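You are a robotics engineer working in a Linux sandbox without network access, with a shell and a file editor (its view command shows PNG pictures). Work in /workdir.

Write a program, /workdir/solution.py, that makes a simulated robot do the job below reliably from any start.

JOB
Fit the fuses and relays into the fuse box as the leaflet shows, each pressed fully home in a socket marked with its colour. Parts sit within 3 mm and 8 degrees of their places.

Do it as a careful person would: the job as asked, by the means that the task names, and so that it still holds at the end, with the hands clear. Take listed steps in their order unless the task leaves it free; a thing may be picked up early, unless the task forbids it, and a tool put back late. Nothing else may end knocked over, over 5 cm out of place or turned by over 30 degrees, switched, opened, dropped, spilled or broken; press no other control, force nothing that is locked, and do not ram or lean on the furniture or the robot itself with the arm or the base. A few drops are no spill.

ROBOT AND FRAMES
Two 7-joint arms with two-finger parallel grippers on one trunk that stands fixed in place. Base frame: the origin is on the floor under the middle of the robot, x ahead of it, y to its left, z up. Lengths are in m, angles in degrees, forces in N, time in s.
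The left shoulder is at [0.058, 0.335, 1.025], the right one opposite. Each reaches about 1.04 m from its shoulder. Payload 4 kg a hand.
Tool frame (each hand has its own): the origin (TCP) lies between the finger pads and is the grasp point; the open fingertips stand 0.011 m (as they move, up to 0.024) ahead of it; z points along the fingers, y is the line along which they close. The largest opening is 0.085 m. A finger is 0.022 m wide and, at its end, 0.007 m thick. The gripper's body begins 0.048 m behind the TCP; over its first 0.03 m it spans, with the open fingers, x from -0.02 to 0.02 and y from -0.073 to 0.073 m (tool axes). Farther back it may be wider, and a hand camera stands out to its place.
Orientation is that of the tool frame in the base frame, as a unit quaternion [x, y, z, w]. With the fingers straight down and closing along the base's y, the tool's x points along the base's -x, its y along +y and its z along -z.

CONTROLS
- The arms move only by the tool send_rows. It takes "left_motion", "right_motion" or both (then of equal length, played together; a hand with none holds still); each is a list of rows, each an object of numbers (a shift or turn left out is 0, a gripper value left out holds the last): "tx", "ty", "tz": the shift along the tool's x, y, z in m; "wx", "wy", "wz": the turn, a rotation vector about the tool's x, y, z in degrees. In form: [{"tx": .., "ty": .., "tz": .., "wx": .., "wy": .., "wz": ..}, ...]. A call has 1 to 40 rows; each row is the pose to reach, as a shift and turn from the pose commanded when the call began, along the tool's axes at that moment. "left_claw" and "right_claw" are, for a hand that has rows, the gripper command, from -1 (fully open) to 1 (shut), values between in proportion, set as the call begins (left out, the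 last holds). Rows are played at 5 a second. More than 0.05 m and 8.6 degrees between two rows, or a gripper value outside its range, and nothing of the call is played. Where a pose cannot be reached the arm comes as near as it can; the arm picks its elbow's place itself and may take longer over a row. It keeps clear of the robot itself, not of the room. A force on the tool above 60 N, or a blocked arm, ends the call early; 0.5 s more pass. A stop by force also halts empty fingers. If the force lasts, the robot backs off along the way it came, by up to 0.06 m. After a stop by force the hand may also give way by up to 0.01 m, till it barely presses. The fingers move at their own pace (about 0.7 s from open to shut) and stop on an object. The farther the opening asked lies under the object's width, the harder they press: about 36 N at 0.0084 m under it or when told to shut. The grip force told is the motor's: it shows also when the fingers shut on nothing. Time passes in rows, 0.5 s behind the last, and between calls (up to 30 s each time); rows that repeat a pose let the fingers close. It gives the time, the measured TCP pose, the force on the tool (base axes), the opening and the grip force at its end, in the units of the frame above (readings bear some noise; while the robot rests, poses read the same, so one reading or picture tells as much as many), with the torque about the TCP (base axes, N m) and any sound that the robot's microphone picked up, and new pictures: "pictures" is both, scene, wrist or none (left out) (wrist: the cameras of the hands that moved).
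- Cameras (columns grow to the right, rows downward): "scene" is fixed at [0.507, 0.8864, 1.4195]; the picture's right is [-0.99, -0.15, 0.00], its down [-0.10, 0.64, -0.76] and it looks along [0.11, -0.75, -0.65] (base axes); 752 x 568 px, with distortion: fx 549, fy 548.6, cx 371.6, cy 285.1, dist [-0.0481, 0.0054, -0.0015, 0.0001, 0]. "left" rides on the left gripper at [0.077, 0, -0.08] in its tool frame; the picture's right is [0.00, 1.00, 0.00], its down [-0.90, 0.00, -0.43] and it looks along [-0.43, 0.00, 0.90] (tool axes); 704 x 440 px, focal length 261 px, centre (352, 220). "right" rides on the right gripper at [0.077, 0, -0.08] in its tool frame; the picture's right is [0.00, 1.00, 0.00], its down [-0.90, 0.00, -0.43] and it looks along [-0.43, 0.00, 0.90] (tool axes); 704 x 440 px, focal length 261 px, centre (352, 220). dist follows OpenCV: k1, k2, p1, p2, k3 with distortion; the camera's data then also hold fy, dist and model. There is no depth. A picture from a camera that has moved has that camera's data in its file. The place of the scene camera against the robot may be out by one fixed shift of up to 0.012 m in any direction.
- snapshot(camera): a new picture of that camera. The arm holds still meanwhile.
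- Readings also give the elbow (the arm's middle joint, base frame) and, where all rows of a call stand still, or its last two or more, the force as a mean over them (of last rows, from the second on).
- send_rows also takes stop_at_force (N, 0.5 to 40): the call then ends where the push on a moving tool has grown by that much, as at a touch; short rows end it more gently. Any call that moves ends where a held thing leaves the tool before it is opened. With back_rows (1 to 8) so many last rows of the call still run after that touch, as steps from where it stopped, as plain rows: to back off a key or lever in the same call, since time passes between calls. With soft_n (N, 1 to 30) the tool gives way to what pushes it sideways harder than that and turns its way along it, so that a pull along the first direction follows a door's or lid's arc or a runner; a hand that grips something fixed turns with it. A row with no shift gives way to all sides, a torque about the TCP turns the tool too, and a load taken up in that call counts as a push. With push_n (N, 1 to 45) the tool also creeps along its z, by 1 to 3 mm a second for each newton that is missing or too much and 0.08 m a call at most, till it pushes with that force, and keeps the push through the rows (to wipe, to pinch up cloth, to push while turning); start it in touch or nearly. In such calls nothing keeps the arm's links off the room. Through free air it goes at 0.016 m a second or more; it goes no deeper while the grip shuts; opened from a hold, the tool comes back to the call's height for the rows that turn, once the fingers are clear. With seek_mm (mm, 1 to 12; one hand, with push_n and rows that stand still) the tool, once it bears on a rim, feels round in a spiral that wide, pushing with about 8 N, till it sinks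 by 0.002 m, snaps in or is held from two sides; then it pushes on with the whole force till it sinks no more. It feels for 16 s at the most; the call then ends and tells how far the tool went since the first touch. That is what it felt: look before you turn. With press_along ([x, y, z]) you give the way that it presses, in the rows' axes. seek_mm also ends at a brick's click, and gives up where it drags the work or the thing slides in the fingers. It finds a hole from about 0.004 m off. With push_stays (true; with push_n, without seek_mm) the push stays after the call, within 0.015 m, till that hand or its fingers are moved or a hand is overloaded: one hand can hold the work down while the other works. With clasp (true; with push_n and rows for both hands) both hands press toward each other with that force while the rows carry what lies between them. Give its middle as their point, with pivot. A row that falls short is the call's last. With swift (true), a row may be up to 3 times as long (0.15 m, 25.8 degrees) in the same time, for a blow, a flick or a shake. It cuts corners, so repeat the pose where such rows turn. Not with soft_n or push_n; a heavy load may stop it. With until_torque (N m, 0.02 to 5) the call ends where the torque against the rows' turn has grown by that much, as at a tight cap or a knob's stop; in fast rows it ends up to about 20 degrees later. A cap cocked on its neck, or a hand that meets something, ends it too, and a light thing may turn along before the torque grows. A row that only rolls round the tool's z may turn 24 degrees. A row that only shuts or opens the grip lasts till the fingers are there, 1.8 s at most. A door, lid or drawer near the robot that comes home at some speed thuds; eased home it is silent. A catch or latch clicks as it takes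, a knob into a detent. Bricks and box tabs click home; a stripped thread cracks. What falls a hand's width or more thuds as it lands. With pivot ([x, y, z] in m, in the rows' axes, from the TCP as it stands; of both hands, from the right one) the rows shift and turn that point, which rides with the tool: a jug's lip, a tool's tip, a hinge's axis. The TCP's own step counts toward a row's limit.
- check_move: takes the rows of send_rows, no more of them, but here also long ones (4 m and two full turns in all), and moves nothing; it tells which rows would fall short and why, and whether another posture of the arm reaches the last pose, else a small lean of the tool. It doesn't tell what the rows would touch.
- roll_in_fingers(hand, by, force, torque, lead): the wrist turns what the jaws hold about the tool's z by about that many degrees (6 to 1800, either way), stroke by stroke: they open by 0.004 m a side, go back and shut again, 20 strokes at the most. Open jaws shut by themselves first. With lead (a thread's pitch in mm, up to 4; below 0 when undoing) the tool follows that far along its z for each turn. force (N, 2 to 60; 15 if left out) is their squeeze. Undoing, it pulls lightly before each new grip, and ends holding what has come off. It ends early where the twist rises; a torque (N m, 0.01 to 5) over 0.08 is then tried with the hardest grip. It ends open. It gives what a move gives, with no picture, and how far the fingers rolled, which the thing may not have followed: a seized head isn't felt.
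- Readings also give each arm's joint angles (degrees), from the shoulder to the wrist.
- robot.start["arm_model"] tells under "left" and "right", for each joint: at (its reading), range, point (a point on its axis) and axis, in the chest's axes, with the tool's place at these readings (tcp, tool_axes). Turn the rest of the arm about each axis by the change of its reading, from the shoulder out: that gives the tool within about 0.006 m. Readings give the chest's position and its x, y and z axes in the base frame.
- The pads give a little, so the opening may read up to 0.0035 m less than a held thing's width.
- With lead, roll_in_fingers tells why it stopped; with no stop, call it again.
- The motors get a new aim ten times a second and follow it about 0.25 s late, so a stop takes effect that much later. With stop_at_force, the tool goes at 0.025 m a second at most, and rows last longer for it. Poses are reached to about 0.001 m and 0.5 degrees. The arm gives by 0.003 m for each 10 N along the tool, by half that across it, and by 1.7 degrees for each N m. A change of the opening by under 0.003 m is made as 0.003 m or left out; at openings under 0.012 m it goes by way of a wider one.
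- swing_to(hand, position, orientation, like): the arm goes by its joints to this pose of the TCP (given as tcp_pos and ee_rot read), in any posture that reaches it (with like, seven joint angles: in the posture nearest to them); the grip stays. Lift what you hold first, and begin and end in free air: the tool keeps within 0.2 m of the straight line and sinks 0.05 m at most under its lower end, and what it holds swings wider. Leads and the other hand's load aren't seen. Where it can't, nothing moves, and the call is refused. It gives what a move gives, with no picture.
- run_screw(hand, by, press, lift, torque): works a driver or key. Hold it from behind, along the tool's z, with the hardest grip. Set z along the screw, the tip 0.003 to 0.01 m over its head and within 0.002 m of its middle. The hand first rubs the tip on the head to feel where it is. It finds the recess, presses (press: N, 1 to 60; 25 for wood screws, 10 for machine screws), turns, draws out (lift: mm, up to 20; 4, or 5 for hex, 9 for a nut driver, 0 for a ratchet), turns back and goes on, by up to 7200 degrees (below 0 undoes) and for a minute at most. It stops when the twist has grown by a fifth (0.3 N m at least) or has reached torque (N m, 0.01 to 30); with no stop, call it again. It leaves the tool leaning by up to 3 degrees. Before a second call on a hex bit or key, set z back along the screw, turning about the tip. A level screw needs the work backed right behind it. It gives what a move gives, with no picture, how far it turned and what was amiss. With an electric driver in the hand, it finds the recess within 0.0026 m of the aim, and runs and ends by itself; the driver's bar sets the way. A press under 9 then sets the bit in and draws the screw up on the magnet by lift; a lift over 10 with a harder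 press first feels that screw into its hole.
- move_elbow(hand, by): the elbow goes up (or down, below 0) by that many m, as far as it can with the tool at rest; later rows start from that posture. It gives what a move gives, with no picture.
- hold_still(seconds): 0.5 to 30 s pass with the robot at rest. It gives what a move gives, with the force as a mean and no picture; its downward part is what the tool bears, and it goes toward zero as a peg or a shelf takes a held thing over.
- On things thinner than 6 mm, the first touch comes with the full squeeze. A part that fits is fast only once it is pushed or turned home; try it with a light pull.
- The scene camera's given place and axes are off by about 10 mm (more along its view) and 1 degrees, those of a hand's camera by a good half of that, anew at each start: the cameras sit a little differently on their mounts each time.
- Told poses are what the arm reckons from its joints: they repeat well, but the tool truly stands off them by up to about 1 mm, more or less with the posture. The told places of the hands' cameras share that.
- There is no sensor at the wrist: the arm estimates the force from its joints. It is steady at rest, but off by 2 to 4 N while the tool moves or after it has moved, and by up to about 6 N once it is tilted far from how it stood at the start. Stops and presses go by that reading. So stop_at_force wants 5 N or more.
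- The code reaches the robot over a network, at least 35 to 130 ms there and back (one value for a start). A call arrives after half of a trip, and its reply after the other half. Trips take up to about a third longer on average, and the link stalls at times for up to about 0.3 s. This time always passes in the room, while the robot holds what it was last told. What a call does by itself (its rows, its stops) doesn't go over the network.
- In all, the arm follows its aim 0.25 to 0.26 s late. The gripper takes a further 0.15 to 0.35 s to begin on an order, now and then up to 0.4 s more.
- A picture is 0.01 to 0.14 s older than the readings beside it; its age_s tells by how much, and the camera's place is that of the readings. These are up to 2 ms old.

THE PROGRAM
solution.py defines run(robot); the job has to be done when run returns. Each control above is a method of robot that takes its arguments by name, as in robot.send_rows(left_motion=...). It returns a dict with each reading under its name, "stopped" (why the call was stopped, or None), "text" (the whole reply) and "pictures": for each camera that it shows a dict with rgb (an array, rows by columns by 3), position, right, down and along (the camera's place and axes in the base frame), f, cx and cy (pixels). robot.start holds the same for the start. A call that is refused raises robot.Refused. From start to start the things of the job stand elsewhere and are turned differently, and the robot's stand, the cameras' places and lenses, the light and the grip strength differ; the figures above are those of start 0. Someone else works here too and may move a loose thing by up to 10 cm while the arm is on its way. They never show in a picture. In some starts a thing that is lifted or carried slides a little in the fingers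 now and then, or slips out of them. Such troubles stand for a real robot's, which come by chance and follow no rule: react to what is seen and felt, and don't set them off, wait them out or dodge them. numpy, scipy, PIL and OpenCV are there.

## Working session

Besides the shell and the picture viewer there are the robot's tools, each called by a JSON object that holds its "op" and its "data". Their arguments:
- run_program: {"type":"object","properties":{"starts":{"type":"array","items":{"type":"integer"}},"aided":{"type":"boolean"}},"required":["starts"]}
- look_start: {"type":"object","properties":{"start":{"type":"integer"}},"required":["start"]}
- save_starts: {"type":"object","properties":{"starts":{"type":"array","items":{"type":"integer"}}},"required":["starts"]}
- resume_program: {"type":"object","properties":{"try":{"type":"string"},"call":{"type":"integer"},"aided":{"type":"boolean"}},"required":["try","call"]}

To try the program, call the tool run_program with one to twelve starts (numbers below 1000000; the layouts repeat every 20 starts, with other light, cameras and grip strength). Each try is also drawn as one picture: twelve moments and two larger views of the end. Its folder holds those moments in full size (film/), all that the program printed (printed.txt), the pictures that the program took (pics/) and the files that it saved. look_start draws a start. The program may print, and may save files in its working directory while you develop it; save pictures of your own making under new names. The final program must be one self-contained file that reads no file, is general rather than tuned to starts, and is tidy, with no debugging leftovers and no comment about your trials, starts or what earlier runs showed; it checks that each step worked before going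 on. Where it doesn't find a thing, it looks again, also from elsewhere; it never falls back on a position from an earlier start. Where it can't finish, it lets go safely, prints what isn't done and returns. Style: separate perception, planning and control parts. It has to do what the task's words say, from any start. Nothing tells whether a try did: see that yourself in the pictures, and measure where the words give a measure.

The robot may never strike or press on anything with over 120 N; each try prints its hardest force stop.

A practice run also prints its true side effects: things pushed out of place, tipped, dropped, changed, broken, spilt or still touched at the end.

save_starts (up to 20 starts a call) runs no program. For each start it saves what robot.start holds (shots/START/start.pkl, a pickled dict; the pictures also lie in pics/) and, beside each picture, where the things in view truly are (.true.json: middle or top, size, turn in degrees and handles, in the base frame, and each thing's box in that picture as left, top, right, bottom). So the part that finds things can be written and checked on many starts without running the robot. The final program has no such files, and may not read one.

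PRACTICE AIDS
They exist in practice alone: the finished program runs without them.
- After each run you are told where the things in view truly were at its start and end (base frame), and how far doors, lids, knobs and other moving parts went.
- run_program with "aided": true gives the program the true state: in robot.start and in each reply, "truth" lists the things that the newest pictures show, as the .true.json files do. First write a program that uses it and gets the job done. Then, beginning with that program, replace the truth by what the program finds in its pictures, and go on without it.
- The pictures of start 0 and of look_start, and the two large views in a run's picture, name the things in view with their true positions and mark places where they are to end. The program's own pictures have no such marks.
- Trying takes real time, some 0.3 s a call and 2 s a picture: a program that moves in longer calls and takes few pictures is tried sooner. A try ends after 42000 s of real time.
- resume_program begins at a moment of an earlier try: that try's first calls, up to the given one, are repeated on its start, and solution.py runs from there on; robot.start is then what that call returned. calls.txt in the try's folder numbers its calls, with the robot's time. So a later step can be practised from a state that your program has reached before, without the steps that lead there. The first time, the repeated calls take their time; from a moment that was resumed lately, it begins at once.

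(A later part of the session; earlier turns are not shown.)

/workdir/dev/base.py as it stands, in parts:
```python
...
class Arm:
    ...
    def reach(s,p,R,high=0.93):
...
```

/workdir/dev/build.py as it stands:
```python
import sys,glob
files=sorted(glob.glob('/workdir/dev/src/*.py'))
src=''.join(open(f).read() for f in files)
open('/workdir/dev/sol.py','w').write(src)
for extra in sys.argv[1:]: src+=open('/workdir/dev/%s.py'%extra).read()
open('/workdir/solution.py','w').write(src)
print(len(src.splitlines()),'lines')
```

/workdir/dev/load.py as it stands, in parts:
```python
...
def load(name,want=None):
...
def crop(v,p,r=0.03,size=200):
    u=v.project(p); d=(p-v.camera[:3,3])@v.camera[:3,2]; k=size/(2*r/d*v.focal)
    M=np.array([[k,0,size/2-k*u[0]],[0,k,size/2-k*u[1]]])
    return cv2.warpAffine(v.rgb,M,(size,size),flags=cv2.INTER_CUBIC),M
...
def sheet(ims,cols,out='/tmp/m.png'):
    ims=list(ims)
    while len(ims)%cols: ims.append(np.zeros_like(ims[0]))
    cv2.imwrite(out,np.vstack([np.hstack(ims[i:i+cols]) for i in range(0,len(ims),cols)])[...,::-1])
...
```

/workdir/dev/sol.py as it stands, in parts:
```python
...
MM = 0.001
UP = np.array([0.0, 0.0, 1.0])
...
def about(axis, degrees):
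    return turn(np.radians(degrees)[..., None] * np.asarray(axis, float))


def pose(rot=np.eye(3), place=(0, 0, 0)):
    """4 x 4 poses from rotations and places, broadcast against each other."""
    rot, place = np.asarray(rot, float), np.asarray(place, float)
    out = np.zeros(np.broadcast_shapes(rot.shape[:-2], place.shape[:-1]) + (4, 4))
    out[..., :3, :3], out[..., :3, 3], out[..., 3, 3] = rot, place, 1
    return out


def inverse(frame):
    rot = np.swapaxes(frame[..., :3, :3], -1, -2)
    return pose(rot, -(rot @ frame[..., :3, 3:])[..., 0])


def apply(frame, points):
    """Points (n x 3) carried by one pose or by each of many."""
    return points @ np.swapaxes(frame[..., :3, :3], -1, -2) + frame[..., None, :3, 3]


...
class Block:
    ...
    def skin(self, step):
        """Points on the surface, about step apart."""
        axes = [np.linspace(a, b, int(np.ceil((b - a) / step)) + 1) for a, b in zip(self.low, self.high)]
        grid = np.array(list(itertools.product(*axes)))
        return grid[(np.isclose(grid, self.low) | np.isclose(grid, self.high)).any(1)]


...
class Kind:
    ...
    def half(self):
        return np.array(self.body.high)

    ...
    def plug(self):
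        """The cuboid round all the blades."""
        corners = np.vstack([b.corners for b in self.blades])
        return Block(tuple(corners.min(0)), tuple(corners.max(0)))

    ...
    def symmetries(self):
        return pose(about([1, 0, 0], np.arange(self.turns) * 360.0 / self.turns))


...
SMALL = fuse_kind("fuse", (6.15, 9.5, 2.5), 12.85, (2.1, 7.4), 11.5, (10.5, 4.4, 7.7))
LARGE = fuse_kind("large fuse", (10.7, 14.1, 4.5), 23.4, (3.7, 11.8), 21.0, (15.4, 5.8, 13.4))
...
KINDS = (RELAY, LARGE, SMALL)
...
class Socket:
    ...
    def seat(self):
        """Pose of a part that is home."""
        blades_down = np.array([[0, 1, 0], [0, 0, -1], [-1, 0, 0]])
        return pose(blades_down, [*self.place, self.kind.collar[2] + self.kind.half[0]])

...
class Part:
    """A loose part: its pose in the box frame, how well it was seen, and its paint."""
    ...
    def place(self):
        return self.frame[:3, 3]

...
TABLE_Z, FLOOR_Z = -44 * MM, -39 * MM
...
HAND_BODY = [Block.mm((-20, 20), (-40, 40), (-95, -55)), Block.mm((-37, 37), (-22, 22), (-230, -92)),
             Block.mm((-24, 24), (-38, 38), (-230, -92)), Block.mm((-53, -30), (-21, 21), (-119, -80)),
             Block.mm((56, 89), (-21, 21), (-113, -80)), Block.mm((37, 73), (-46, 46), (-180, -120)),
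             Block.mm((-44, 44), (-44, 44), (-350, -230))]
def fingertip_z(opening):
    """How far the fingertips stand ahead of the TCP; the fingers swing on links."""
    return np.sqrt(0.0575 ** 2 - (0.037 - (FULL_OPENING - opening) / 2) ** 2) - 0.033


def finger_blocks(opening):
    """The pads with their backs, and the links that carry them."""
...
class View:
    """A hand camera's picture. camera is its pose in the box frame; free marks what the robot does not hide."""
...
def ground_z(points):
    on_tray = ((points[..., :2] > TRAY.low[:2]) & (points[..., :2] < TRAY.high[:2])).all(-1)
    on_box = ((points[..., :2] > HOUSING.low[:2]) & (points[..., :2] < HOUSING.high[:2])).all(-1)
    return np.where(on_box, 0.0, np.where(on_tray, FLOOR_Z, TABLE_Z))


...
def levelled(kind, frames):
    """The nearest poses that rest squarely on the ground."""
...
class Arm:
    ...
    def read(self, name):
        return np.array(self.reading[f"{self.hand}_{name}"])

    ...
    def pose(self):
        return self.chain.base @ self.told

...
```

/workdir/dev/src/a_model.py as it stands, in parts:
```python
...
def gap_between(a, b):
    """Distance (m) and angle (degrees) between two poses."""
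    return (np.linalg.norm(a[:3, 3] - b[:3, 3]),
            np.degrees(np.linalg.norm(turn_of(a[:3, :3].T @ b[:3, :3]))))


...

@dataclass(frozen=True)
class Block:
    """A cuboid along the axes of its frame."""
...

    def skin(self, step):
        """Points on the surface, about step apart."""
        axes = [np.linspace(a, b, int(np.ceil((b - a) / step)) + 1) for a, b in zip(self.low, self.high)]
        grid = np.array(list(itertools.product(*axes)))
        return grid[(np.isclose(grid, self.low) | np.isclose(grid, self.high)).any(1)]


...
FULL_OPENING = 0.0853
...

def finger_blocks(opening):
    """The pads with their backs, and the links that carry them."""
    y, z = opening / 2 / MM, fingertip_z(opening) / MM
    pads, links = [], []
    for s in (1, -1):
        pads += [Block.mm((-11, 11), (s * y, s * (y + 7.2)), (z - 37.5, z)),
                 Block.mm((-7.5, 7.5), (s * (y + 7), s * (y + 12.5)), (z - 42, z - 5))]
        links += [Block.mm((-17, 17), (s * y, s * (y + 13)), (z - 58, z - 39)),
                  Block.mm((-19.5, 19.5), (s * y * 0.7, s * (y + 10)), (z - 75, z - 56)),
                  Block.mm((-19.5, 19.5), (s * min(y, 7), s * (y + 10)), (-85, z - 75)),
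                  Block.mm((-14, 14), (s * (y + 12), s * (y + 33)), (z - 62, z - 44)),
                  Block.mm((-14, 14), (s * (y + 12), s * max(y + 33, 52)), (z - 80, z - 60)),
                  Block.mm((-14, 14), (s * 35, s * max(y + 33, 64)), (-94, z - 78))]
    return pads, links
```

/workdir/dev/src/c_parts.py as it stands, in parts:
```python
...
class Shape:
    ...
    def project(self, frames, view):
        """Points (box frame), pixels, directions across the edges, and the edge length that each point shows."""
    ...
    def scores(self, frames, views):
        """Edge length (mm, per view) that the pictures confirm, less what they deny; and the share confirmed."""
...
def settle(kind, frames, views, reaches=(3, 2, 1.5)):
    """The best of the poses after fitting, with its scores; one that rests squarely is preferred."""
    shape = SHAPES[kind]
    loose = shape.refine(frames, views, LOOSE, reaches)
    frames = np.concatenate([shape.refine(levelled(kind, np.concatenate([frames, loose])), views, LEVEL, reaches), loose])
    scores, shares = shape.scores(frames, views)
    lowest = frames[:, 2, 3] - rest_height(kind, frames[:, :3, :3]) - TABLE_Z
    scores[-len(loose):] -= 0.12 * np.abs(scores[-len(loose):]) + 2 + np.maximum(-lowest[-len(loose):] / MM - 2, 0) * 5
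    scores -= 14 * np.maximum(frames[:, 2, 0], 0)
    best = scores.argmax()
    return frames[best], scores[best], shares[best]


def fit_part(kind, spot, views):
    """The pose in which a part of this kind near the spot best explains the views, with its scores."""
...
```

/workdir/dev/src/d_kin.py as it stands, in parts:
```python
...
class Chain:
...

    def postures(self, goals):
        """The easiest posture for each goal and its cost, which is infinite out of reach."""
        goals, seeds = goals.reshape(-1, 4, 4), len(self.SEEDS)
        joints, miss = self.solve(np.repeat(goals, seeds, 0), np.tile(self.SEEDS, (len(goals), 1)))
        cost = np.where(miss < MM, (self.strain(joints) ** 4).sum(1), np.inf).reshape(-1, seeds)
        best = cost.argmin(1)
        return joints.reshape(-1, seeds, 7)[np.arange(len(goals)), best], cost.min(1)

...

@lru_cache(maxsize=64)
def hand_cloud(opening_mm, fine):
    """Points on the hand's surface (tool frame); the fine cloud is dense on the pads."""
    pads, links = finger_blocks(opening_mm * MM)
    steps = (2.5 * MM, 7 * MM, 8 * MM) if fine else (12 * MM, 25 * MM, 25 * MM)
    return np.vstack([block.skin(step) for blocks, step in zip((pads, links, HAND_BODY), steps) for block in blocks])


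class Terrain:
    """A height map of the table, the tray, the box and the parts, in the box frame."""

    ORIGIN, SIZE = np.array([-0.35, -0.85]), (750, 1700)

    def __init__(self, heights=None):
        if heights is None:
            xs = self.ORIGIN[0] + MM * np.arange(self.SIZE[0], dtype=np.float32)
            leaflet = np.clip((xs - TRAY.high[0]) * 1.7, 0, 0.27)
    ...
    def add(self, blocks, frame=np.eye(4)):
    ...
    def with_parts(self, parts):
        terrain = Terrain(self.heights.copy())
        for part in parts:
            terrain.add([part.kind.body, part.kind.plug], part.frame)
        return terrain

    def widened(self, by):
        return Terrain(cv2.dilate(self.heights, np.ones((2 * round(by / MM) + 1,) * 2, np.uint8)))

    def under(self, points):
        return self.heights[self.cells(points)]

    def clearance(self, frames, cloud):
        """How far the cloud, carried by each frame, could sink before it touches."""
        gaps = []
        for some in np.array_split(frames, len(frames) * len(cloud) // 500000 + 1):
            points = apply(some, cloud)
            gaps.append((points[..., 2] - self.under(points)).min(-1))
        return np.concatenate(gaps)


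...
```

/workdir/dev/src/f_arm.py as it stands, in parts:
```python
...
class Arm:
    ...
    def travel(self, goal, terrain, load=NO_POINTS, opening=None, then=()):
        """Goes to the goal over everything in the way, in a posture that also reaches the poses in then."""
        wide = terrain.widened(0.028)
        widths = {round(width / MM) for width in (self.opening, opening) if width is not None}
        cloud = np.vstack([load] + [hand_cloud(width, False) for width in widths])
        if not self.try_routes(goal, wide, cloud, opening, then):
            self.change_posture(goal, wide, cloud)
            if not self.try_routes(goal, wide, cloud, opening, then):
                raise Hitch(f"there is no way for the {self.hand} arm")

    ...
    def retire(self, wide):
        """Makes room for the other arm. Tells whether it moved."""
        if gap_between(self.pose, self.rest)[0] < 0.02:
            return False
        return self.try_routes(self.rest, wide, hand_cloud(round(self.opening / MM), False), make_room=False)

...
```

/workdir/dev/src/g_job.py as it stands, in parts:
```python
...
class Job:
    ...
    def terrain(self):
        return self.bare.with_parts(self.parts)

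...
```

```bash
cd /workdir && cat > dev/src/e_plan.py <<'E'


@lru_cache(maxsize=16)
def grip_clouds(width, opening):
    """Points on the pads' corners, on the pads, and on the rest of the hand, as it shuts from opening to width."""
    (shut, links), (spread, wide_links) = finger_blocks(width), finger_blocks(opening)
    return (np.vstack([block.corners for block in shut + spread]),
            np.vstack([block.skin(2.5 * MM) for block in shut[::2] + spread]),
            np.vstack([block.skin(8 * MM) for block in links + wide_links + HAND_BODY]))


class Room:
    """The space that the terrain leaves for the hand. The pads keep a margin sideways, the rest keeps more."""

    def __init__(self, terrain, margin, spread, sink):
        self.near, self.wide = terrain.widened(margin), terrain.widened(margin + 4 * MM)
        self.spread, self.sink = spread, sink

    def takes_pads(self, tools, width):
        fits = np.ones(len(tools), bool)
        for cloud in grip_clouds(width, width + self.spread)[:2]:
            fits[fits] = self.near.clearance(tools[fits], cloud) > -self.sink
        return fits

    def takes_hand(self, tools, width):
        return self.wide.clearance(tools, grip_clouds(width, width + self.spread)[2]) > 4 * MM


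class Grips:
    """The sound ways to hold a kind of part across its blades or along them: tool poses in the part's frame.

    A grip's merit grows with the share of the part's face that the pads cover. Grips of one group
    come from the same direction.
    """

    def __init__(self, kind, lengthwise):
        self.kind, self.lengthwise, half = kind, lengthwise, kind.half
        closing, first, second = np.eye(3)[[0, 1, 2] if lengthwise else [1, 0, 2]]
        self.width = kind.tip + half[0] if lengthwise else 2 * half[1]
        middle = closing * (kind.tip - half[0]) / 2 * lengthwise
        extent = np.array(kind.plug.high if lengthwise else half)
        shares = np.array(list(itertools.product(np.linspace(-0.95, 0.95, 14), repeat=2)))
        face = shares @ np.array([first, second]) * extent
        steps = np.arange(-24 * MM, 24 * MM, max(0.9 * MM, half[2] / 5))
        asides, depths = (grid.ravel() for grid in np.meshgrid(steps, steps))
        tools, merits, groups = [], [], []
        for angle, side in itertools.product(np.radians(np.arange(0, 181, 6)), (1, -1)):
            ahead = np.cos(angle) * first + np.sin(angle) * second
            across = np.cross(side * closing, ahead)
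            inside = np.minimum(11 * MM - np.abs(face @ across - asides[:, None]), depths[:, None] - face @ ahead)
            cover = np.clip(inside / (1.5 * MM), 0, 1)
            share = cover.mean(1) / (0.7 if lengthwise else 0.25 if kind is SMALL else 0.4)
            lopsided = np.abs(cover @ face[:, 2]) / (cover.sum(1) + 1e-9) / half[2]
            keep = (share > 0.55) & (depths < (face @ ahead).max() + 4 * MM)
            tips = middle + asides[keep, None] * across + depths[keep, None] * ahead
            tools.append(pose(np.column_stack([across, side * closing, ahead]), tips - fingertip_z(self.width) * ahead))
            merits.append((np.minimum(share, 0.8 + 0.2 * share) - 0.5 * lopsided - 0.6 * lengthwise)[keep])
            groups.append(np.full(keep.sum(), len(groups)))
        self.tools, self.merits, self.groups = (np.concatenate(each) for each in (tools, merits, groups))

    def at(self, frames, room, among=None):
        """The grips whose pads have room on a part at one of these frames: their numbers, frames' numbers and tool poses."""
        among = np.arange(len(self.tools)) if among is None else among
        frame, grip = np.nonzero(frames[:, 2, :3] @ self.tools[among, :3, 2].T < -np.sin(np.radians(26)))
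        tools = frames[frame] @ self.tools[among[grip]]
        fits = (np.abs(tools[:, 2, 1]) < 0.6) & room.takes_pads(tools, self.width)
        return among[grip[fits]], frame[fits], tools[fits]

    def best(self, grip, *keys):
        """Of grips that share their group and keys, where the best one stands in the list."""
        order = np.argsort(-self.merits[grip])
        labels = np.column_stack([self.groups[grip], *keys])[order]
        return order[np.unique(labels, axis=0, return_index=True)[1]]


@lru_cache(maxsize=None)
def grips_of(kind, lengthwise=False):
    return Grips(kind, lengthwise)


@dataclass
class Carry:
    """A plan to take a part: where the part and the tool are at the start and at the end."""
    arm: "Arm"
    part: Part
    grip: np.ndarray
    width: float
    spread: float
    pick: np.ndarray
    put: np.ndarray
    merit: float


def lean(tools):
    """How far tools point away from straight down, in degrees."""
    return np.degrees(np.arccos(np.clip(-tools[..., 2, 2], -1, 1)))


def seatings(grips, among, socket, room):
    """Of the given grips, the best from each direction in which the part can be pushed home, with the tool poses."""
    among = np.unique(among)
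    among = among[grips.tools[among, 0, 2] > np.cos(np.radians(50))]
    grip, side, tools = grips.at(socket.seat @ grips.kind.symmetries, room, among)
    best = grips.best(grip, side)
    best = best[room.takes_hand(tools[best], grips.width)]
    return grip[best], tools[best]


def plan_fits(part, socket, terrain, arms):
    """The ways to take the part from where it lies straight into the socket, the best first."""
    grips, room = grips_of(part.kind), Room(terrain, 2 * MM, 8 * MM, 0.6 * MM)
    seat_room = Room(terrain, 1 * MM, 6 * MM, -1 * MM)
    upright = np.flatnonzero(grips.tools[:, 0, 2] > np.cos(np.radians(50)))
    plans = []
    for frame in part.frame @ part.kind.symmetries:
        grip, puts = seatings(grips, grips.at(frame[None], room, upright)[0], socket, seat_room)
        picks = frame @ grips.tools[grip]
        fits = np.flatnonzero(room.takes_hand(picks, grips.width))
        for arm in arms:
            strain = arm.chain.postures(picks[fits])[1] + arm.chain.postures(puts[fits])[1]
            merits = grips.merits[grip[fits]] - 0.3 * strain - 0.008 * np.abs(lean(puts[fits]) - 30)
            plans += [Carry(arm, part, grips.tools[grip[i]], grips.width, room.spread, picks[i], puts[i], merit)
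                      for i, merit in zip(fits, merits) if np.isfinite(merit)]
    return sorted(plans, key=lambda plan: -plan.merit)


def free_spots(kind, terrain):
    """Poses of a part lying flat on open, level ground."""
    places = np.array(list(itertools.product(np.arange(-0.13, 0.15, 0.015), np.arange(-0.5, 0.501, 0.02), [0.0])))
    places[:, 2] = ground_z(places)
    around = terrain.widened(kind.half[1] + 0.018).under(places)
    places = places[(around < places[:, 2] + MM) & (places[:, 2] < 0)] + kind.half[2] * UP
    return pose(about(UP, np.arange(0, 360, 30.0)), places[:, None]).reshape(-1, 4, 4)


def handy_spots(part, socket, terrain, arms):
    """Free spots with their merits: high where an arm could take the part on to its socket."""
    grips, spots = grips_of(part.kind), free_spots(part.kind, terrain)
    merits = -2 - 3 * np.linalg.norm(spots[:, :2, 3] - [-0.1, 0.2 * np.sign(socket.place[1] + 0.02)], axis=1)
    low = grips.tools[:, 2, 3] + grips.tools[:, 2, 2] * fingertip_z(grips.width) + 11 * MM * np.abs(grips.tools[:, 2, 0])
    usual = np.flatnonzero((low < part.kind.half[2] + 0.5 * MM) & (grips.tools[:, 2, 0] < 0)
                           & (np.abs(np.degrees(np.arccos(grips.tools[:, 0, 2])) - 39) < 4))
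    grip, puts = seatings(grips, usual, socket, Room(terrain, 1 * MM, 6 * MM, -1 * MM))
    coarse, cloud = terrain.widened(0.014), hand_cloud(round(grips.width / MM) + 8, False)
    for arm in arms:
        strain = arm.chain.postures(puts)[1]
        if not np.isfinite(strain).any():
            continue
        picks = spots @ part.kind.symmetries[part.kind.turns // 2] @ grips.tools[grip[strain.argmin()]]
        some = np.flatnonzero(arm.chain.within_reach(picks))
        some = some[coarse.clearance(picks[some], cloud[cloud[:, 2] < -0.01]) > 6 * MM]
        some = some[::len(some) // 250 + 1]
        merits[some] = np.maximum(merits[some], -0.5 * (strain.min() + arm.chain.postures(picks[some])[1]))
    return spots, merits - 0.5 * (spots[:, 2, 3] - part.kind.half[2] < FLOOR_Z - MM)


def plan_layings(grips, grip, spots, spot_merits, terrain, arm):
    """For each of the grips, the best tool pose in which the arm lays the part on one of the spots, and its merit."""
    room = Room(terrain, 4 * MM, 8 * MM, 0.7 * MM)
    frames = (spots[:, None] @ grips.kind.symmetries).reshape(-1, 4, 4)
    frame_merits = np.repeat(spot_merits, grips.kind.turns)
    puts, merits = np.zeros((len(grip), 4, 4)), np.full(len(grip), -np.inf)
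    for i, tool in enumerate(grips.tools[grip]):
        tools = frames @ tool
        some = np.flatnonzero((lean(tools) < 63) & (np.abs(tools[:, 2, 1]) < 0.1) & arm.chain.within_reach(tools))
        some = some[np.argsort(-frame_merits[some])[:40]]
        drop = -room.near.clearance(tools[some], grip_clouds(grips.width, grips.width + room.spread)[0])
        tools[some, 2, 3] += np.clip(drop, 0.4 * MM, 4 * MM)
        some = some[room.takes_pads(tools[some], grips.width)]
        some = some[room.takes_hand(tools[some], grips.width)][:12]
        if len(some):
            worth = frame_merits[some] - 0.3 * arm.chain.postures(tools[some])[1]
            puts[i], merits[i] = tools[some[worth.argmax()]], worth.max()
    return puts, merits


def plan_moves(part, socket, terrain, arms):
    """The ways to lay the part down again where it is easier to take, the best first."""
    spots, spot_merits = handy_spots(part, socket, terrain, arms)
    spot_merits = spot_merits - 1.5 * np.linalg.norm(spots[:, :3, 3] - part.place, axis=1)
    plans = []
    for (margin, spread), lengthwise in itertools.product(((2 * MM, 8 * MM), (1 * MM, 4 * MM)), (False, True)):
        grips, room = grips_of(part.kind, lengthwise), Room(terrain, margin, spread, 0.6 * MM)
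        grip, side, picks = grips.at(part.frame @ part.kind.symmetries, room)
        best = grips.best(grip, side)
        best = best[room.takes_hand(picks[best], grips.width)]
        for arm in arms:
            merits = grips.merits[grip[best]] - 0.3 * arm.chain.postures(picks[best])[1] - 0.003 * lean(picks[best])
            order = [i for i in np.argsort(-merits) if np.isfinite(merits[i])]
            order = np.array(order[::len(order) // 12 + 1], int)
            puts, worth = plan_layings(grips, grip[best[order]], spots, spot_merits, terrain, arm)
            plans += [Carry(arm, part, grips.tools[grip[i]], grips.width, spread, picks[i], put, merit)
                      for i, put, merit in zip(best[order], puts, merits[order] + worth) if np.isfinite(merit)]
        if plans:
            break
    return sorted(plans, key=lambda plan: -plan.merit)
E
python3 - <<'E'
p='/workdir/dev/src/d_kin.py'; s=open(p).read()
s=s.replace('''    def postures(self, goals):
        """The easiest posture for each goal and its cost, which is infinite out of reach."""
        goals, seeds = goals.reshape(-1, 4, 4), len(self.SEEDS)
''','''    def within_reach(self, goals):
        """A quick test: whether the wrist would stand neither too near to the shoulder nor too far from it."""
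        wrists = apply(goals, apply(inverse(self.tool), self.points[5:6]))[:, 0]
        distance = np.linalg.norm(wrists - apply(self.base, self.points[1:2]), axis=1)
        return (distance > 0.3) & (distance < 0.715)

    def postures(self, goals):
        """The easiest posture for each goal and its cost, which is infinite out of reach."""
        goals, seeds = goals.reshape(-1, 4, 4), len(self.SEEDS)
        if not len(goals):
            return np.empty((0, 7)), np.empty(0)
''')
open(p,'w').write(s)
E
python3 dev/build.py debug
cat > dev/pl.py <<'E'
import sys; sys.path.insert(0,'/workdir/dev')
from load import *
KN={k.name:k for k in KINDS}
def setup(s):
    c=pickle.load(open(f'/workdir/dev/cache/{s}.pkl','rb')); job,_=load(c['name'],want=[])
    job.parts=[Part(KN[k],f,q,p,col) for k,f,q,p,col in c['parts']]; return job
def desc(t): return 'h%4.0f t%2.0f %s'%(np.degrees(np.arctan2(t[1,2],t[0,2])),lean(t),'up' if t[2,0]>0 else 'dn')
if __name__=='__main__':
  for s in map(int,sys.argv[1:]):
    job=setup(s); out=[]; t0=time.time()
    socks=sorted(job.sockets,key=lambda k:(k.step,-k.place[1] if k.kind is LARGE else k.place[1]))
    for k in socks:
        c=[p for p in job.parts if p.kind is k.kind and p.colour==k.colour]
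        if not c: out.append('MISSING'); continue
        for hop in range(3):
            T=lambda p: job.bare.with_parts([q for q in job.parts if q is not p])
            plans=sorted([x for p in c for x in plan_fits(p,k,T(p),job.arms)[:1]],key=lambda x:-x.merit)
            if plans:
                x=plans[0]; out.append(f'{k.kind.name[0]}{x.arm.hand[0].upper()} {x.merit:.2f} [{desc(x.pick)}>{desc(x.put)}]'); job.parts.remove(x.part); break
            plans=sorted([x for p in c for x in plan_moves(p,k,T(p),job.arms)[:1]],key=lambda x:-x.merit)
            if not plans: out.append(f'STUCK {k} {[p.place*1e3 for p in c]}'); job.parts.remove(c[0]); break
            x=plans[0]; out.append(f'  move {x.arm.hand[0].upper()} {x.merit:.2f} w{x.width*1e3:.1f}+{x.spread*1e3:.0f} {x.part.place*1e3}[{desc(x.pick)}>{desc(x.put)}]'); x.part.frame=levelled(k.kind,(x.put@inverse(x.grip))[None])[0]; out[-1]+=str(x.part.place*1e3)
        else: out.append('LOOP')
        k.filled=True; job.bare.add([k.part_block])
    print('start',s,'time %.0f'%(time.time()-t0)); print('\n'.join(out))
E
OMP_NUM_THREADS=1 python3 dev/pl.py 0
```

```text
1470 lines
start 0 time 26
  move R 0.26 w27.8+8 [-124.1  -29.4  -24.2][h-180 t14 up>h  30 t12 up][  50.  -180.   -25.1]
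rR 0.87 [h  30 t54 up>h   0 t36 dn]
rL 0.84 [h  -8 t49 dn>h   0 t42 up]
  move R 0.52 w27.8+8 [  63.2 -350.7  -23.8][h 135 t 2 up>h -63 t 0 up][  50.  -360.   -25.1]
rR 0.81 [h  -0 t54 up>h   0 t36 dn]
  move R 0.45 w27.8+8 [-120.1 -208.9  -25. ][h-166 t 6 dn>h -30 t 6 dn][  50.  -300.   -25.1]
rL 0.86 [h -30 t54 up>h   0 t36 dn]
  move R -0.54 w28.2+8 [ 116.  -219.7  -34.4][h -31 t18 dn>h 120 t18 dn][-100.  -460.   -39.5]
lL 0.58 [h -60 t54 up>h -90 t36 dn]
  move R 0.71 w28.2+8 [  38.6 -239.1  -34.4][h -12 t 0 up>h -63 t 0 up][  50.  -240.   -34.5]
lR 0.61 [h  -0 t54 up>h  90 t36 dn]
  move R -0.02 w34.1+8 [ -38.3 -351.1  -33.2][h  71 t 2 up>h -90 t 0 up][  50.  -360.   -34.5]
lR 0.57 [h  -0 t54 up>h  90 t36 dn]
lL 0.43 [h -10 t63 up>h -90 t30 dn]
  move L -1.60 w19.0+8 [ 98.2 192.9 -35.3][h  75 t 8 up>h  -0 t 6 up][ 80.  220.  -36.5]
  move L -1.53 w19.0+8 [ 80.  220.  -36.5][h   0 t12 up>h  -0 t12 up][ 80.  220.  -36.5]
  move L -1.53 w19.0+8 [ 80.  220.  -36.5][h   0 t12 up>h  -0 t12 up][ 80.  220.  -36.5]
LOOP
  move L 0.27 w19.0+4 [ 26.9 434.3 -41.4][h-137 t 0 up>h -63 t 0 up][ 80.  380.  -36.5]
fL 0.77 [h  -0 t60 up>h -90 t30 dn]
  move L -1.72 w19.0+8 [ -2.9 242.5 -35.6][h  16 t 2 up>h  57 t 0 up][ 80.  340.  -36.5]
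  move L -1.67 w19.0+8 [ 80.  340.  -36.5][h  57 t 0 dn>h 117 t 0 dn][ 80.  340.  -36.5]
  move L -1.64 w19.0+8 [ 80.  340.  -36.5][h 117 t 0 dn>h 117 t 0 dn][ 80.  340.  -36.5]
LOOP
fL 0.98 [h  26 t62 up>h -90 t30 dn]
fL 0.69 [h  64 t54 up>h -90 t36 dn]
  move L 0.67 w19.0+8 [ 80.  340.  -36.5][h 117 t 0 dn>h-123 t 0 dn][ 80.  280.  -36.5]
fL 0.69 [h -60 t60 up>h -90 t30 dn]
fL 0.78 [h   0 t60 up>h -90 t30 dn]
  move L -0.03 w19.0+8 [-54.3 308.1 -35. ][h  11 t12 up>h -60 t12 up][ 80.  300.  -36.5]
fL 0.78 [h  30 t60 up>h -90 t30 dn]
  move L 0.67 w19.0+8 [ 70.5 158.3 -35.1][h 122 t 1 dn>h-123 t 0 dn][ 80.  260.  -36.5]
fL 0.70 [h -60 t60 up>h -90 t30 dn]
  move L -0.26 w19.0+8 [-130.4   44.4  -36.4][h -11 t 6 up>h  30 t 6 up][ 80.  180.  -36.5]
fL 0.72 [h -60 t60 up>h -90 t30 dn]
```

```bash
cd /workdir && python3 - <<'E'
p='/workdir/dev/src/a_model.py'; s=open(p).read()
a=s.index('    def skin(self, step):'); b=s.index('@dataclass(frozen=True)\nclass Kind')
s=s[:a].rstrip()+'''


@dataclass
class Taper:
    """A solid between two rectangles, with its corners in the order of a block's."""
    corners: np.ndarray

    @classmethod
    def mm(cls, *ends):
        """Each end: half the width along x, the span along y, and z."""
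        return cls(MM * np.array([[side * ends[k][0], ends[k][1][j], ends[k][2]]
                                  for side in (-1, 1) for j in (0, 1) for k in (0, 1)]))


def skin(solids, step):
    """Points on the surfaces of blocks and tapers, about step apart."""
    clouds = []
    for solid in solids:
        corners = solid.corners.reshape(2, 2, 2, 3)
        counts = [int(np.linalg.norm(np.diff(corners, axis=a), axis=-1).max() / step) + 2 for a in range(3)]
        shares = np.stack(np.meshgrid(*(np.linspace(0, 1, count) for count in counts)), -1).reshape(-1, 3)
        shares = shares[((shares == 0) | (shares == 1)).any(1)]
        clouds.append(np.einsum("ni,nj,nk,ijkc->nc", *np.stack([1 - shares.T, shares.T], -1), corners))
    return np.vstack(clouds)


'''+s[b:]
a=s.index('def finger_blocks')
s=s[:a]+'''def finger_solids(opening):
    """The pads with their backs, and the links that carry them."""
    y, z, shut = opening / 2 / MM, fingertip_z(opening) / MM, 1 - opening / FULL_OPENING
    knee_y, knee_z = 62.1 - 6.7 * shut ** 2, 24 * shut - 87.6
    pads, links = [], []
    for s in (1, -1):
        def span(inner, outer):
            return s * inner, s * outer
        pads += [Block.mm((-11, 11), span(y, y + 7.5), (z - 37.5, z)),
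                 Block.mm((-7.5, 7.5), span(y + 7, y + 12.5), (z - 42, z - 5))]
        links += [Taper.mm((7.5, span(y + 7, y + 12.5), z - 5), (13.5, span(y + 7, y + 31), z - 48)),
                  Taper.mm((13.5, span(y + 13, y + 31), z - 48), (13.5, span(knee_y - 7, knee_y + 8), knee_z)),
                  Taper.mm((17, span(y, y + 13), z - 39), (19.5, span(7, 24), -83)),
                  Block.mm((-14, 14), span(25, knee_y + 7), (-94, knee_z + 6))]
    return pads, links
'''
open(p,'w').write(s)
p='/workdir/dev/src/d_kin.py'; s=open(p).read()
a=s.index('@lru_cache(maxsize=64)'); b=s.index('class Terrain')
s=s[:a]+'''@lru_cache(maxsize=64)
def hand_cloud(opening_mm):
    """A few points on the hand's surface, in the tool frame."""
    pads, links = finger_solids(opening_mm * MM)
    return np.vstack([skin(pads, 12 * MM), skin(links + HAND_BODY, 25 * MM)])


'''+s[b:]
s=s.replace('''        gaps = []
        for some in np.array_split(frames, len(frames) * len(cloud) // 500000 + 1):
            points = apply(some, cloud)''','''        gaps = []
        for some in np.array_split(frames, len(frames) * len(cloud) // 200000 + 1):
            points = apply(some, cloud)''')
open(p,'w').write(s)
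p='/workdir/dev/src/f_arm.py'; s=open(p).read()
s=s.replace('finger_blocks','finger_solids').replace('hand_cloud(width, False)','hand_cloud(width)').replace('hand_cloud(round(self.opening / MM), False)','hand_cloud(round(self.opening / MM))')
open(p,'w').write(s)
p='/workdir/dev/src/e_plan.py'; s=open(p).read()
a=s.index('@lru_cache(maxsize=16)'); b=s.index('class Grips')
s=s[:a]+'''@lru_cache(maxsize=16)
def grip_clouds(width, opening):
    """Points on the pads' corners, the pads, the links and the hand's body, as it shuts from opening to width."""
    (shut, links), (spread, wide_links) = finger_solids(width), finger_solids(opening)
    return (np.vstack([block.corners for block in shut + spread]), skin(shut[::2] + spread, 3 * MM),
            skin(links + wide_links, 4 * MM), skin(HAND_BODY, 8 * MM))


class Room:
    """The space that the terrain leaves for a hand that opens by spread and may sink a little into the ground."""

    def __init__(self, terrain, margin, spread, sink):
        self.near, self.wide = terrain.widened(margin), terrain.widened(margin + 5 * MM)
        self.spread, self.sink = spread, sink

    def takes_pads(self, tools, width):
        fits = np.ones(len(tools), bool)
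        for cloud in grip_clouds(width, width + self.spread)[:2]:
            fits[fits] = self.near.clearance(tools[fits], cloud) > -self.sink
        return fits

    def takes_hand(self, tools, width):
        links, body = grip_clouds(width, width + self.spread)[2:]
        return (self.near.clearance(tools, links) > 2 * MM) & (self.wide.clearance(tools, body) > 4 * MM)


'''+s[b:]
s=s.replace('Room(terrain, 1 * MM, 6 * MM, -1 * MM)','Room(terrain, 2 * MM, 5 * MM, -0.4 * MM)')
s=s.replace('hand_cloud(round(grips.width / MM) + 8, False)','hand_cloud(round(grips.width / MM) + 8)')
s=s.replace('''& (np.abs(np.degrees(np.arccos(grips.tools[:, 0, 2])) - 39) < 4))''','''& (grips.tools[:, 2, 2] > 0.48))''')
s=s.replace('''        strain = arm.chain.postures(puts)[1]
        if not''','''        strain = arm.chain.postures(puts)[1] + 0.02 * np.abs(lean(puts) - 36)
        if not''')
s=s.replace("grip_clouds(grips.width, grips.width + room.spread)[0])","grip_clouds(grips.width, grips.width + room.spread)[0])")
open(p,'w').write(s)
p='/workdir/dev/src/c_parts.py'; s=open(p).read()
s=s.replace('''    best = scores.argmax()
    return frames[best], scores[best], shares[best]
''','''    best = scores.argmax()
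    square = levelled(kind, frames[best, None])[0]
    distance, angle = gap_between(frames[best], square)
    return square if distance < 2.5 * MM and angle < 6 else frames[best], scores[best], shares[best]
''')
open(p,'w').write(s)
E
python3 dev/build.py debug
python3 - <<'E'
p='/workdir/dev/pl.py'; s=open(p).read()
s=s.replace("; return job","""
    for p in job.parts:
        q=levelled(p.kind,p.frame[None])[0]; d,a=gap_between(q,p.frame)
        if d<0.0025 and a<6: p.frame=q
    return job""")
open(p,'w').write(s)
E
cat > /tmp/ov.py <<'E'
import sys; sys.path.insert(0,'/workdir/dev')
from load import *
L=pickle.load(open('/workdir/runs/005_start0/log.pkl','rb'))
ims=[]
for i,l in enumerate(L):
    print(i,l['tag'],l['hand'],l['cam'])
def T(r,h): return pose(Rotation.from_quat(r[h+'_ee_rot']).as_matrix(),r[h+'_tcp_pos'])
for i in (2,9):
    l=L[i]; p=l['pic']; cam=pose(np.array([p['right'],p['down'],p['along']]).T,p['position']); v=View(p,cam)
    o='left' if l['cam']=='right' else 'right'; tool=T(l['read'],o); w=l['read'][o+'_opening']
    im,M=crop(v,tool[:3,3]-0.02*tool[:3,2],0.09,640); im=np.uint8(255*(im/255.)**0.5)
    pads,links=finger_solids(w)
    for b in pads+links:
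        u=v.project(apply(tool,b.corners))@M[:,:2].T+M[:,2]
        cv2.polylines(im,[cv2.convexHull(np.int32(u*16))],True,(0,255,255),1,cv2.LINE_AA,4)
    ims.append(im)
sheet(ims,2)
E
python3 /tmp/ov.py
```

```text
1490 lines
0 shut left left
1 hover left left
2 obs right right
3 in right right
4 in left left
5 released right right
6 pressed right right
7 shut right right
8 hover right right
9 obs left left
10 in left left
11 in right right
12 released left left
13 pressed left left
```

View /tmp/m.png

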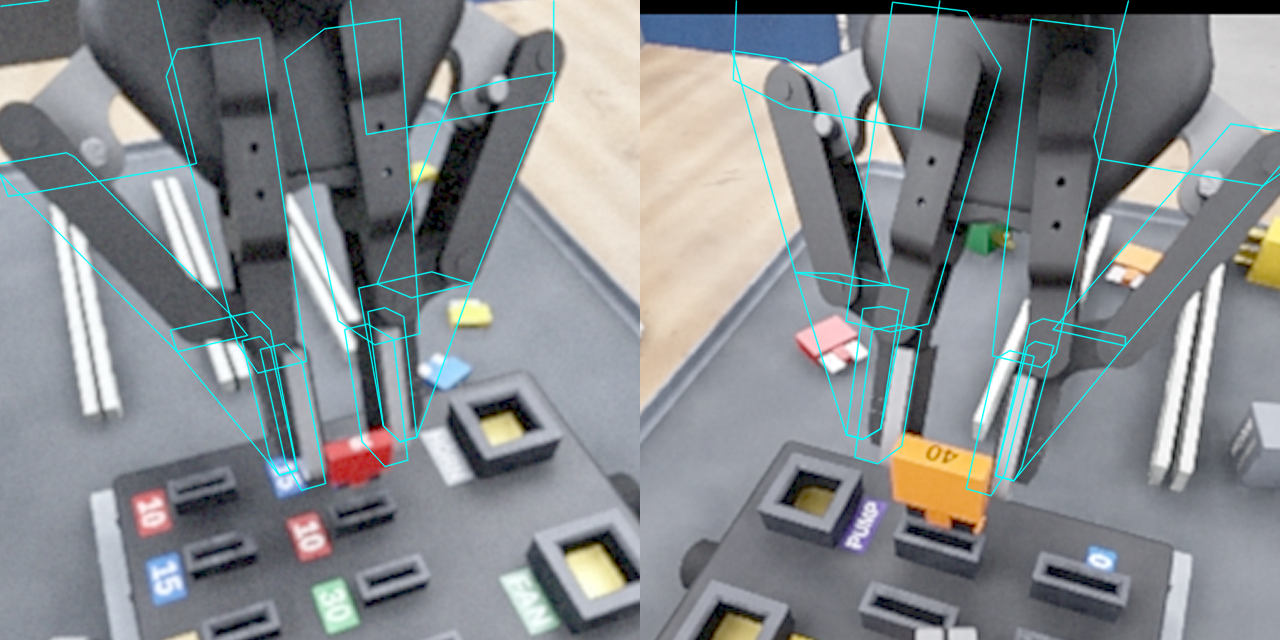

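```bash
cd /workdir && (OMP_NUM_THREADS=1 python3 dev/pl.py 0 1 2 3 4 5 6 7 8 9 > /tmp/a.txt 2>&1 & OMP_NUM_THREADS=1 python3 dev/pl.py 10 11 12 13 14 15 16 17 18 19 > /tmp/b.txt 2>&1; wait); cat /tmp/a.txt /tmp/b.txt > /tmp/c.txt; grep -E "start|STUCK|LOOP|MISSING|Error|line" /tmp/c.txt; echo moves $(grep -c move /tmp/c.txt) tight $(grep -c "+4 " /tmp/c.txt) len $(grep -cE "w34.1|w37.7" /tmp/c.txt); grep -E "^[rlf][LR]" /tmp/c.txt | sed -E 's/ -?[0-9.]+ \[.*>/ /' | sort | uniq -c
```

```text
start 0 time 22
LOOP
LOOP
STUCK tan fuse (step 5) [array([ 26.9, 434.3, -41.5])]
start 1 time 22
LOOP
LOOP
STUCK blue large fuse (step 3) [array([ -44.2, -393.7,  -34.5])]
STUCK blue fuse (step 5) [array([ 12.5, 297.7, -36.5])]
start 2 time 22
LOOP
LOOP
STUCK green fuse (step 5) [array([121.5,  68.2, -36.5])]
STUCK tan fuse (step 5) [array([  7.4, 242.9, -36.5])]
start 3 time 13
LOOP
STUCK orange large fuse (step 3) [array([-103.1, -311.7,  -34.5])]
MISSING
STUCK tan fuse (step 5) [array([136.2,  11.4, -36.5])]
start 4 time 21
LOOP
LOOP
STUCK yellow fuse (step 5) [array([-140.9,  278. ,  -36.5])]
STUCK tan fuse (step 5) [array([ -0.1, 197.9, -36.5])]
start 5 time 30
LOOP
STUCK orange large fuse (step 3) [array([  60.7, -396.2,  -34.5]), array([-142.2, -411.7,  -15.6])]
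STUCK orange large fuse (step 3) [array([-142.2, -411.7,  -15.6])]
STUCK yellow fuse (step 5) [array([-143.8,  297.9,  -36.5])]
start 6 time 18
LOOP
LOOP
STUCK yellow fuse (step 5) [array([-140.1,  176.6,  -36.5])]
STUCK tan fuse (step 5) [array([-154.9, -410.6,  -35.1])]
STUCK blue fuse (step 5) [array([103.5, 399.1, -36.5])]
start 7 time 25
LOOP
LOOP
STUCK blue fuse (step 5) [array([126. ,  58.1, -36.5])]
start 8 time 23
LOOP
LOOP
start 9 time 21
STUCK red large fuse (step 3) [array([ -47.5, -398.1,  -34.5])]
LOOP
STUCK green fuse (step 5) [array([-141.3,  338.1,  -36.5])]
start 10 time 19
STUCK red large fuse (step 3) [array([-138. , -253.1,  -34.5])]
LOOP
STUCK yellow fuse (step 5) [array([ 85.4, 404.9, -36.5])]
STUCK tan fuse (step 5) [array([-138.9,   98.4,  -36.5])]
STUCK red fuse (step 5) [array([125.9,  19.9, -36.5])]
start 11 time 16
LOOP
LOOP
STUCK yellow fuse (step 5) [array([-48.9, 245.6, -36.5])]
STUCK red fuse (step 5) [array([-170.2,   88.2,  -41.5])]
start 12 time 28
LOOP
STUCK orange large fuse (step 3) [array([-152.1,  -71.6,  -15.6])]
MISSING
start 13 time 18
STUCK red large fuse (step 3) [array([ -42.2, -291.6,  -34.5])]
LOOP
start 14 time 19
LOOP
LOOP
STUCK tan fuse (step 5) [array([-143.6,  404.3,  -36.5])]
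start 15 time 18
LOOP
LOOP
STUCK blue fuse (step 5) [array([-140.9,  392.6,  -36.5])]
start 16 time 18
STUCK red large fuse (step 3) [array([ 116.1, -449.9,  -39.5])]
LOOP
STUCK blue large fuse (step 3) [array([-138.8, -381.8,  -34.5])]
STUCK yellow fuse (step 5) [array([-64. , 211.9, -36.5])]
start 17 time 22
LOOP
LOOP
STUCK green fuse (step 5) [array([-63.5, 272.5, -36.5])]
STUCK red fuse (step 5) [array([116.8, -32.3, -36.5])]
start 18 time 23
LOOP
LOOP
STUCK blue large fuse (step 3) [array([   0.4, -179.6,  -15.6])]
STUCK yellow fuse (step 5) [array([-35. , 399.4, -36.5])]
STUCK blue fuse (step 5) [array([-46.8, 230.6, -36.5])]
start 19 time 22
LOOP
LOOP
moves 305 tight 13 len 36
    138 fL h -90 t30 dn]
     20 fL h -90 t36 dn]
      7 fL h -90 t42 dn]
      1 fL h -90 t42 up]
      2 fL h -90 t48 dn]
      3 fL h -90 t48 up]
      2 fR h  90 t30 dn]
      4 lL h -90 t36 dn]
     29 lR h  90 t36 dn]
      1 lR h  90 t42 up]
      1 lR h  90 t48 dn]
      1 lR h  90 t48 up]
     11 rL h   0 t30 dn]
     12 rL h   0 t36 dn]
      3 rL h   0 t36 up]
      1 rL h   0 t42 dn]
      3 rL h   0 t48 up]
     18 rR h   0 t30 dn]
      1 rR h   0 t30 up]
     12 rR h   0 t36 dn]
      1 rR h   0 t36 up]
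      8 rR h   0 t42 dn]
      5 rR h   0 t42 up]
      1 rR h   0 t48 dn]
      4 rR h   0 t48 up]
```

```bash
cd /workdir && cat > /tmp/t.py <<'E'
import sys; sys.path.insert(0,'/workdir/dev')
from pl import *
job=setup(0)
for k in job.sockets:
    if k.kind is not SMALL: job.bare.add([k.part_block])
g=grips_of(SMALL)
low = g.tools[:, 2, 3] + g.tools[:, 2, 2] * fingertip_z(g.width) + 11 * MM * np.abs(g.tools[:, 2, 0])
for k in job.sockets[8:13]:
  for margin,spread in((2,5),(1,4),(1,0)):
    room=Room(job.bare,margin*MM,spread*MM,-0.4*MM); out=[]
    for ang in (24,30,36,42):
        us=np.flatnonzero((low<0.003)&(g.tools[:,2,0]<0)&(abs(np.degrees(np.arccos(g.tools[:,0,2]))-ang)<1))
        gr,side,tools=g.at(k.seat@SMALL.symmetries,room,us)
        m=tools[:,1,2]<0; gr,tools=gr[m],tools[m]
        if not len(gr): out.append('none'); continue
        c=room.near.clearance(tools,grip_clouds(g.width,g.width+room.spread)[2]); b=room.wide.clearance(tools,grip_clouds(g.width,g.width+room.spread)[3])
        i=g.merits[gr].argmax(); j=c.argmax()
        out.append('%d: best m%.2f c%.1f b%.0f | m%.2f c%.1f'%(ang,g.merits[gr][i],c[i]*1e3,b[i]*1e3,g.merits[gr][j],c[j]*1e3))
    print(np.round(k.place[1]*1e3),margin,spread,out)
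E
python3 /tmp/t.py
```

```text
-4.0 2 5 ['24: best m0.91 c9.2 b38 | m0.49 c12.9', '30: best m0.87 c4.9 b35 | m0.54 c8.9', '36: best m0.75 c2.3 b29 | m0.54 c4.8', '42: best m0.83 c-2.0 b17 | m0.40 c-0.1']
-4.0 1 4 ['24: best m0.91 c10.9 b38 | m0.49 c14.5', '30: best m0.87 c7.7 b35 | m0.54 c11.8', '36: best m0.84 c3.0 b32 | m0.54 c7.4', '42: best m0.83 c3.0 b22 | m0.40 c4.9']
-4.0 1 0 ['24: best m0.91 c10.9 b38 | m0.49 c14.5', '30: best m0.87 c9.2 b35 | m0.54 c13.2', '36: best m0.84 c5.4 b32 | m0.40 c11.5', '42: best m0.83 c5.2 b22 | m0.31 c7.9']
22.0 2 5 ['24: best m0.91 c10.9 b35 | m0.49 c14.5', '30: best m0.87 c9.2 b29 | m0.54 c13.2', '36: best m0.75 c9.6 b24 | m0.54 c12.1', '42: best m0.83 c2.6 b17 | m0.40 c4.6']
22.0 1 4 ['24: best m0.91 c10.9 b35 | m0.49 c14.5', '30: best m0.87 c9.2 b29 | m0.54 c13.2', '36: best m0.84 c7.6 b22 | m0.54 c12.1', '42: best m0.83 c5.0 b17 | m0.40 c7.0']
22.0 1 0 ['24: best m0.91 c10.9 b35 | m0.49 c14.5', '30: best m0.87 c9.2 b29 | m0.54 c13.2', '36: best m0.84 c7.6 b22 | m0.54 c12.1', '42: best m0.83 c5.0 b17 | m0.40 c7.0']
48.0 2 5 ['24: best m0.91 c9.2 b35 | m0.49 c12.9', '30: best m0.87 c4.9 b32 | m0.54 c8.9', '36: best m0.75 c2.3 b32 | m0.54 c4.8', '42: best m0.83 c-2.0 b26 | m0.40 c-0.1']
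48.0 1 4 ['24: best m0.91 c10.9 b35 | m0.49 c14.5', '30: best m0.87 c7.7 b32 | m0.54 c11.8', '36: best m0.84 c3.0 b30 | m0.54 c7.4', '42: best m0.83 c0.4 b30 | m0.40 c2.3']
48.0 1 0 ['24: best m0.91 c10.9 b35 | m0.49 c14.5', '30: best m0.87 c9.2 b32 | m0.54 c13.2', '36: best m0.84 c5.4 b30 | m0.54 c9.9', '42: best m0.83 c2.6 b30 | m0.40 c4.6']
74.0 2 5 ['24: best m0.91 c10.9 b46 | m0.49 c14.5', '30: best m0.87 c9.2 b45 | m0.54 c13.2', '36: best m0.75 c9.6 b47 | m0.54 c12.1', '42: best m0.83 c8.6 b58 | m0.40 c10.5']
74.0 1 4 ['24: best m0.91 c10.9 b46 | m0.49 c14.5', '30: best m0.87 c9.2 b45 | m0.54 c13.2', '36: best m0.84 c7.6 b70 | m0.54 c12.1', '42: best m0.83 c8.6 b58 | m0.40 c10.5']
74.0 1 0 ['24: best m0.91 c10.9 b46 | m0.49 c14.5', '30: best m0.87 c9.2 b45 | m0.54 c13.2', '36: best m0.84 c7.6 b70 | m0.54 c12.1', '42: best m0.83 c8.6 b58 | m0.40 c10.5']
100.0 2 5 ['24: best m0.91 c10.9 b90 | m0.49 c14.5', '30: best m0.87 c9.2 b84 | m0.54 c13.2', '36: best m0.75 c9.6 b72 | m0.54 c12.1', '42: best m0.83 c7.3 b57 | m0.40 c10.5']
100.0 1 4 ['24: best m0.91 c10.9 b90 | m0.49 c14.5', '30: best m0.87 c9.2 b84 | m0.54 c13.2', '36: best m0.75 c9.6 b72 | m0.54 c12.1', '42: best m0.83 c8.6 b58 | m0.40 c10.5']
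100.0 1 0 ['24: best m0.91 c10.9 b90 | m0.49 c14.5', '30: best m0.87 c9.2 b84 | m0.54 c13.2', '36: best m0.75 c9.6 b72 | m0.54 c12.1', '42: best m0.83 c8.6 b58 | m0.40 c10.5']
```

```bash
cd /workdir && grep -A40 "start 8 " /tmp/c.txt | head -44; cat > /tmp/t.py <<'E'
import sys; sys.path.insert(0,'/workdir/dev')
from pl import *
job=setup(8)
for k in job.sockets:
    if k.kind is not SMALL: job.bare.add([k.part_block])
g=grips_of(SMALL); k=job.sockets[8]
low = g.tools[:, 2, 3] + g.tools[:, 2, 2] * fingertip_z(g.width) + 11 * MM * np.abs(g.tools[:, 2, 0])
usual = np.flatnonzero((low < SMALL.half[2] + 0.5 * MM) & (g.tools[:, 2, 0] < 0)& (g.tools[:, 2, 2] > 0.48))
grip,puts=seatings(g,usual,k,Room(job.bare, 2 * MM, 5 * MM, -0.4 * MM))
for i,p in zip(grip,puts): print(desc(p),g.merits[i],[a.chain.postures(p)[1] for a in job.arms])
E
python3 /tmp/t.py
```

```text
start 8 time 23
rL 0.75 [h  17 t54 dn>h   0 t36 up]
  move R -0.24 w27.8+8 [  65.9 -399.1  -25.1][h -19 t12 up>h 120 t12 up][ -40.  -500.   -30.1]
rL 0.86 [h -60 t54 up>h   0 t36 dn]
  move L 0.44 w27.8+8 [ 125.9 -224.5  -25.1][h -58 t42 up>h -30 t42 up][ 125.  -320.   -25.1]
rL 0.86 [h -30 t54 up>h   0 t36 dn]
  move R -0.10 w27.8+8 [  38.  -197.3  -25.1][h  72 t12 up>h -30 t12 up][  80.  -360.   -25.1]
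rL 0.86 [h -30 t54 up>h   0 t36 dn]
  move R -1.71 w28.2+8 [  61.2 -300.1  -34.5][h -49 t 6 up>h  30 t 6 up][  50.  -300.   -34.5]
  move R -1.58 w28.2+8 [  50.  -300.   -34.5][h  30 t 6 up>h  30 t 6 up][  50.  -300.   -34.5]
  move R -1.58 w28.2+8 [  50.  -300.   -34.5][h  30 t 6 up>h  30 t 6 up][  50.  -300.   -34.5]
LOOP
  move L 0.40 w28.2+8 [  76.5 -236.4  -34.5][h -71 t30 up>h  -0 t30 up][  80.  -220.   -34.5]
lL 0.60 [h  -0 t54 up>h -90 t36 dn]
  move R -2.68 w34.1+8 [-131.  -115.6  -34.5][h -21 t12 dn>h  60 t12 dn][  50.  -180.   -34.5]
  move L -1.68 w28.2+8 [  50.  -180.   -34.5][h -30 t18 up>h   0 t18 up][  50.  -180.   -34.5]
  move R -1.67 w28.2+8 [  50.  -180.   -34.5][h   0 t12 up>h  30 t12 up][  50.  -180.   -34.5]
LOOP
  move L -0.29 w28.2+8 [-124.1   78.8  -34.5][h 160 t24 dn>h  -0 t24 dn][  80.  -240.   -34.5]
lR 0.60 [h   0 t54 up>h  90 t36 dn]
fL 0.77 [h   3 t60 up>h -90 t30 dn]
  move L 0.61 w19.0+8 [132.5 133.4 -36.5][h -12 t18 up>h -30 t18 up][140.  180.  -36.5]
fL 0.76 [h -30 t60 up>h -90 t30 dn]
  move L 0.30 w19.0+4 [-59.7 338.  -36.5][h-149 t 6 up>h  -0 t 6 up][ 80.  320.  -36.5]
fL 0.77 [h   0 t60 up>h -90 t30 dn]
  move L -0.34 w19.0+8 [-24.1 401.  -36.5][h  89 t 6 up>h  60 t 6 up][ 80.  360.  -36.5]
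fL 0.72 [h -30 t60 up>h -90 t30 dn]
  move L -0.26 w19.0+8 [104.4 220.5 -36.5][h   1 t 6 up>h -30 t 6 up][ 80.  300.  -36.5]
fL 0.66 [h  60 t54 up>h -90 t36 dn]
  move L -0.18 w19.0+8 [-131.4  149.4  -36.5][h -18 t 6 up>h  60 t 6 up][ 80.  200.  -36.5]
fL 0.79 [h -30 t60 up>h -90 t30 dn]
  move L 0.62 w19.0+8 [ 96.2 162.2 -36.5][h -87 t 0 up>h -63 t 0 up][ 80.  200.  -36.5]
fL 0.78 [h  -0 t60 up>h -90 t30 dn]
  move L -0.81 w19.0+8 [ 60.5 250.6 -36.5][h 142 t 6 dn>h-180 t 6 dn][-115.  -240.   -36.5]
fL 0.75 [h   0 t60 up>h -90 t30 dn]
  move L -0.25 w19.0+8 [-117.5  248.9  -36.5][h-155 t 6 dn>h  60 t 6 dn][ 80.  240.  -36.5]
fL 0.78 [h -30 t60 up>h -90 t30 dn]
  move L -0.30 w19.0+8 [-124.7  299.9  -36.5][h -55 t 0 up>h -90 t 0 dn][ 80.  220.  -36.5]
fL 0.77 [h  -0 t60 up>h -90 t30 dn]
start 9 time 21
  move R 0.43 w27.8+4 [-127.  -375.3  -25.1][h   1 t18 up>h  -0 t18 up][  80.  -340.   -25.1]
h -90 t30 dn 0.870919512117254 [array([0.2]), array([inf])]
h  90 t30 dn 0.870919512117254 [array([1.]), array([0.7])]
h -90 t36 dn 0.7474825657460668 [array([0.2]), array([inf])]
```

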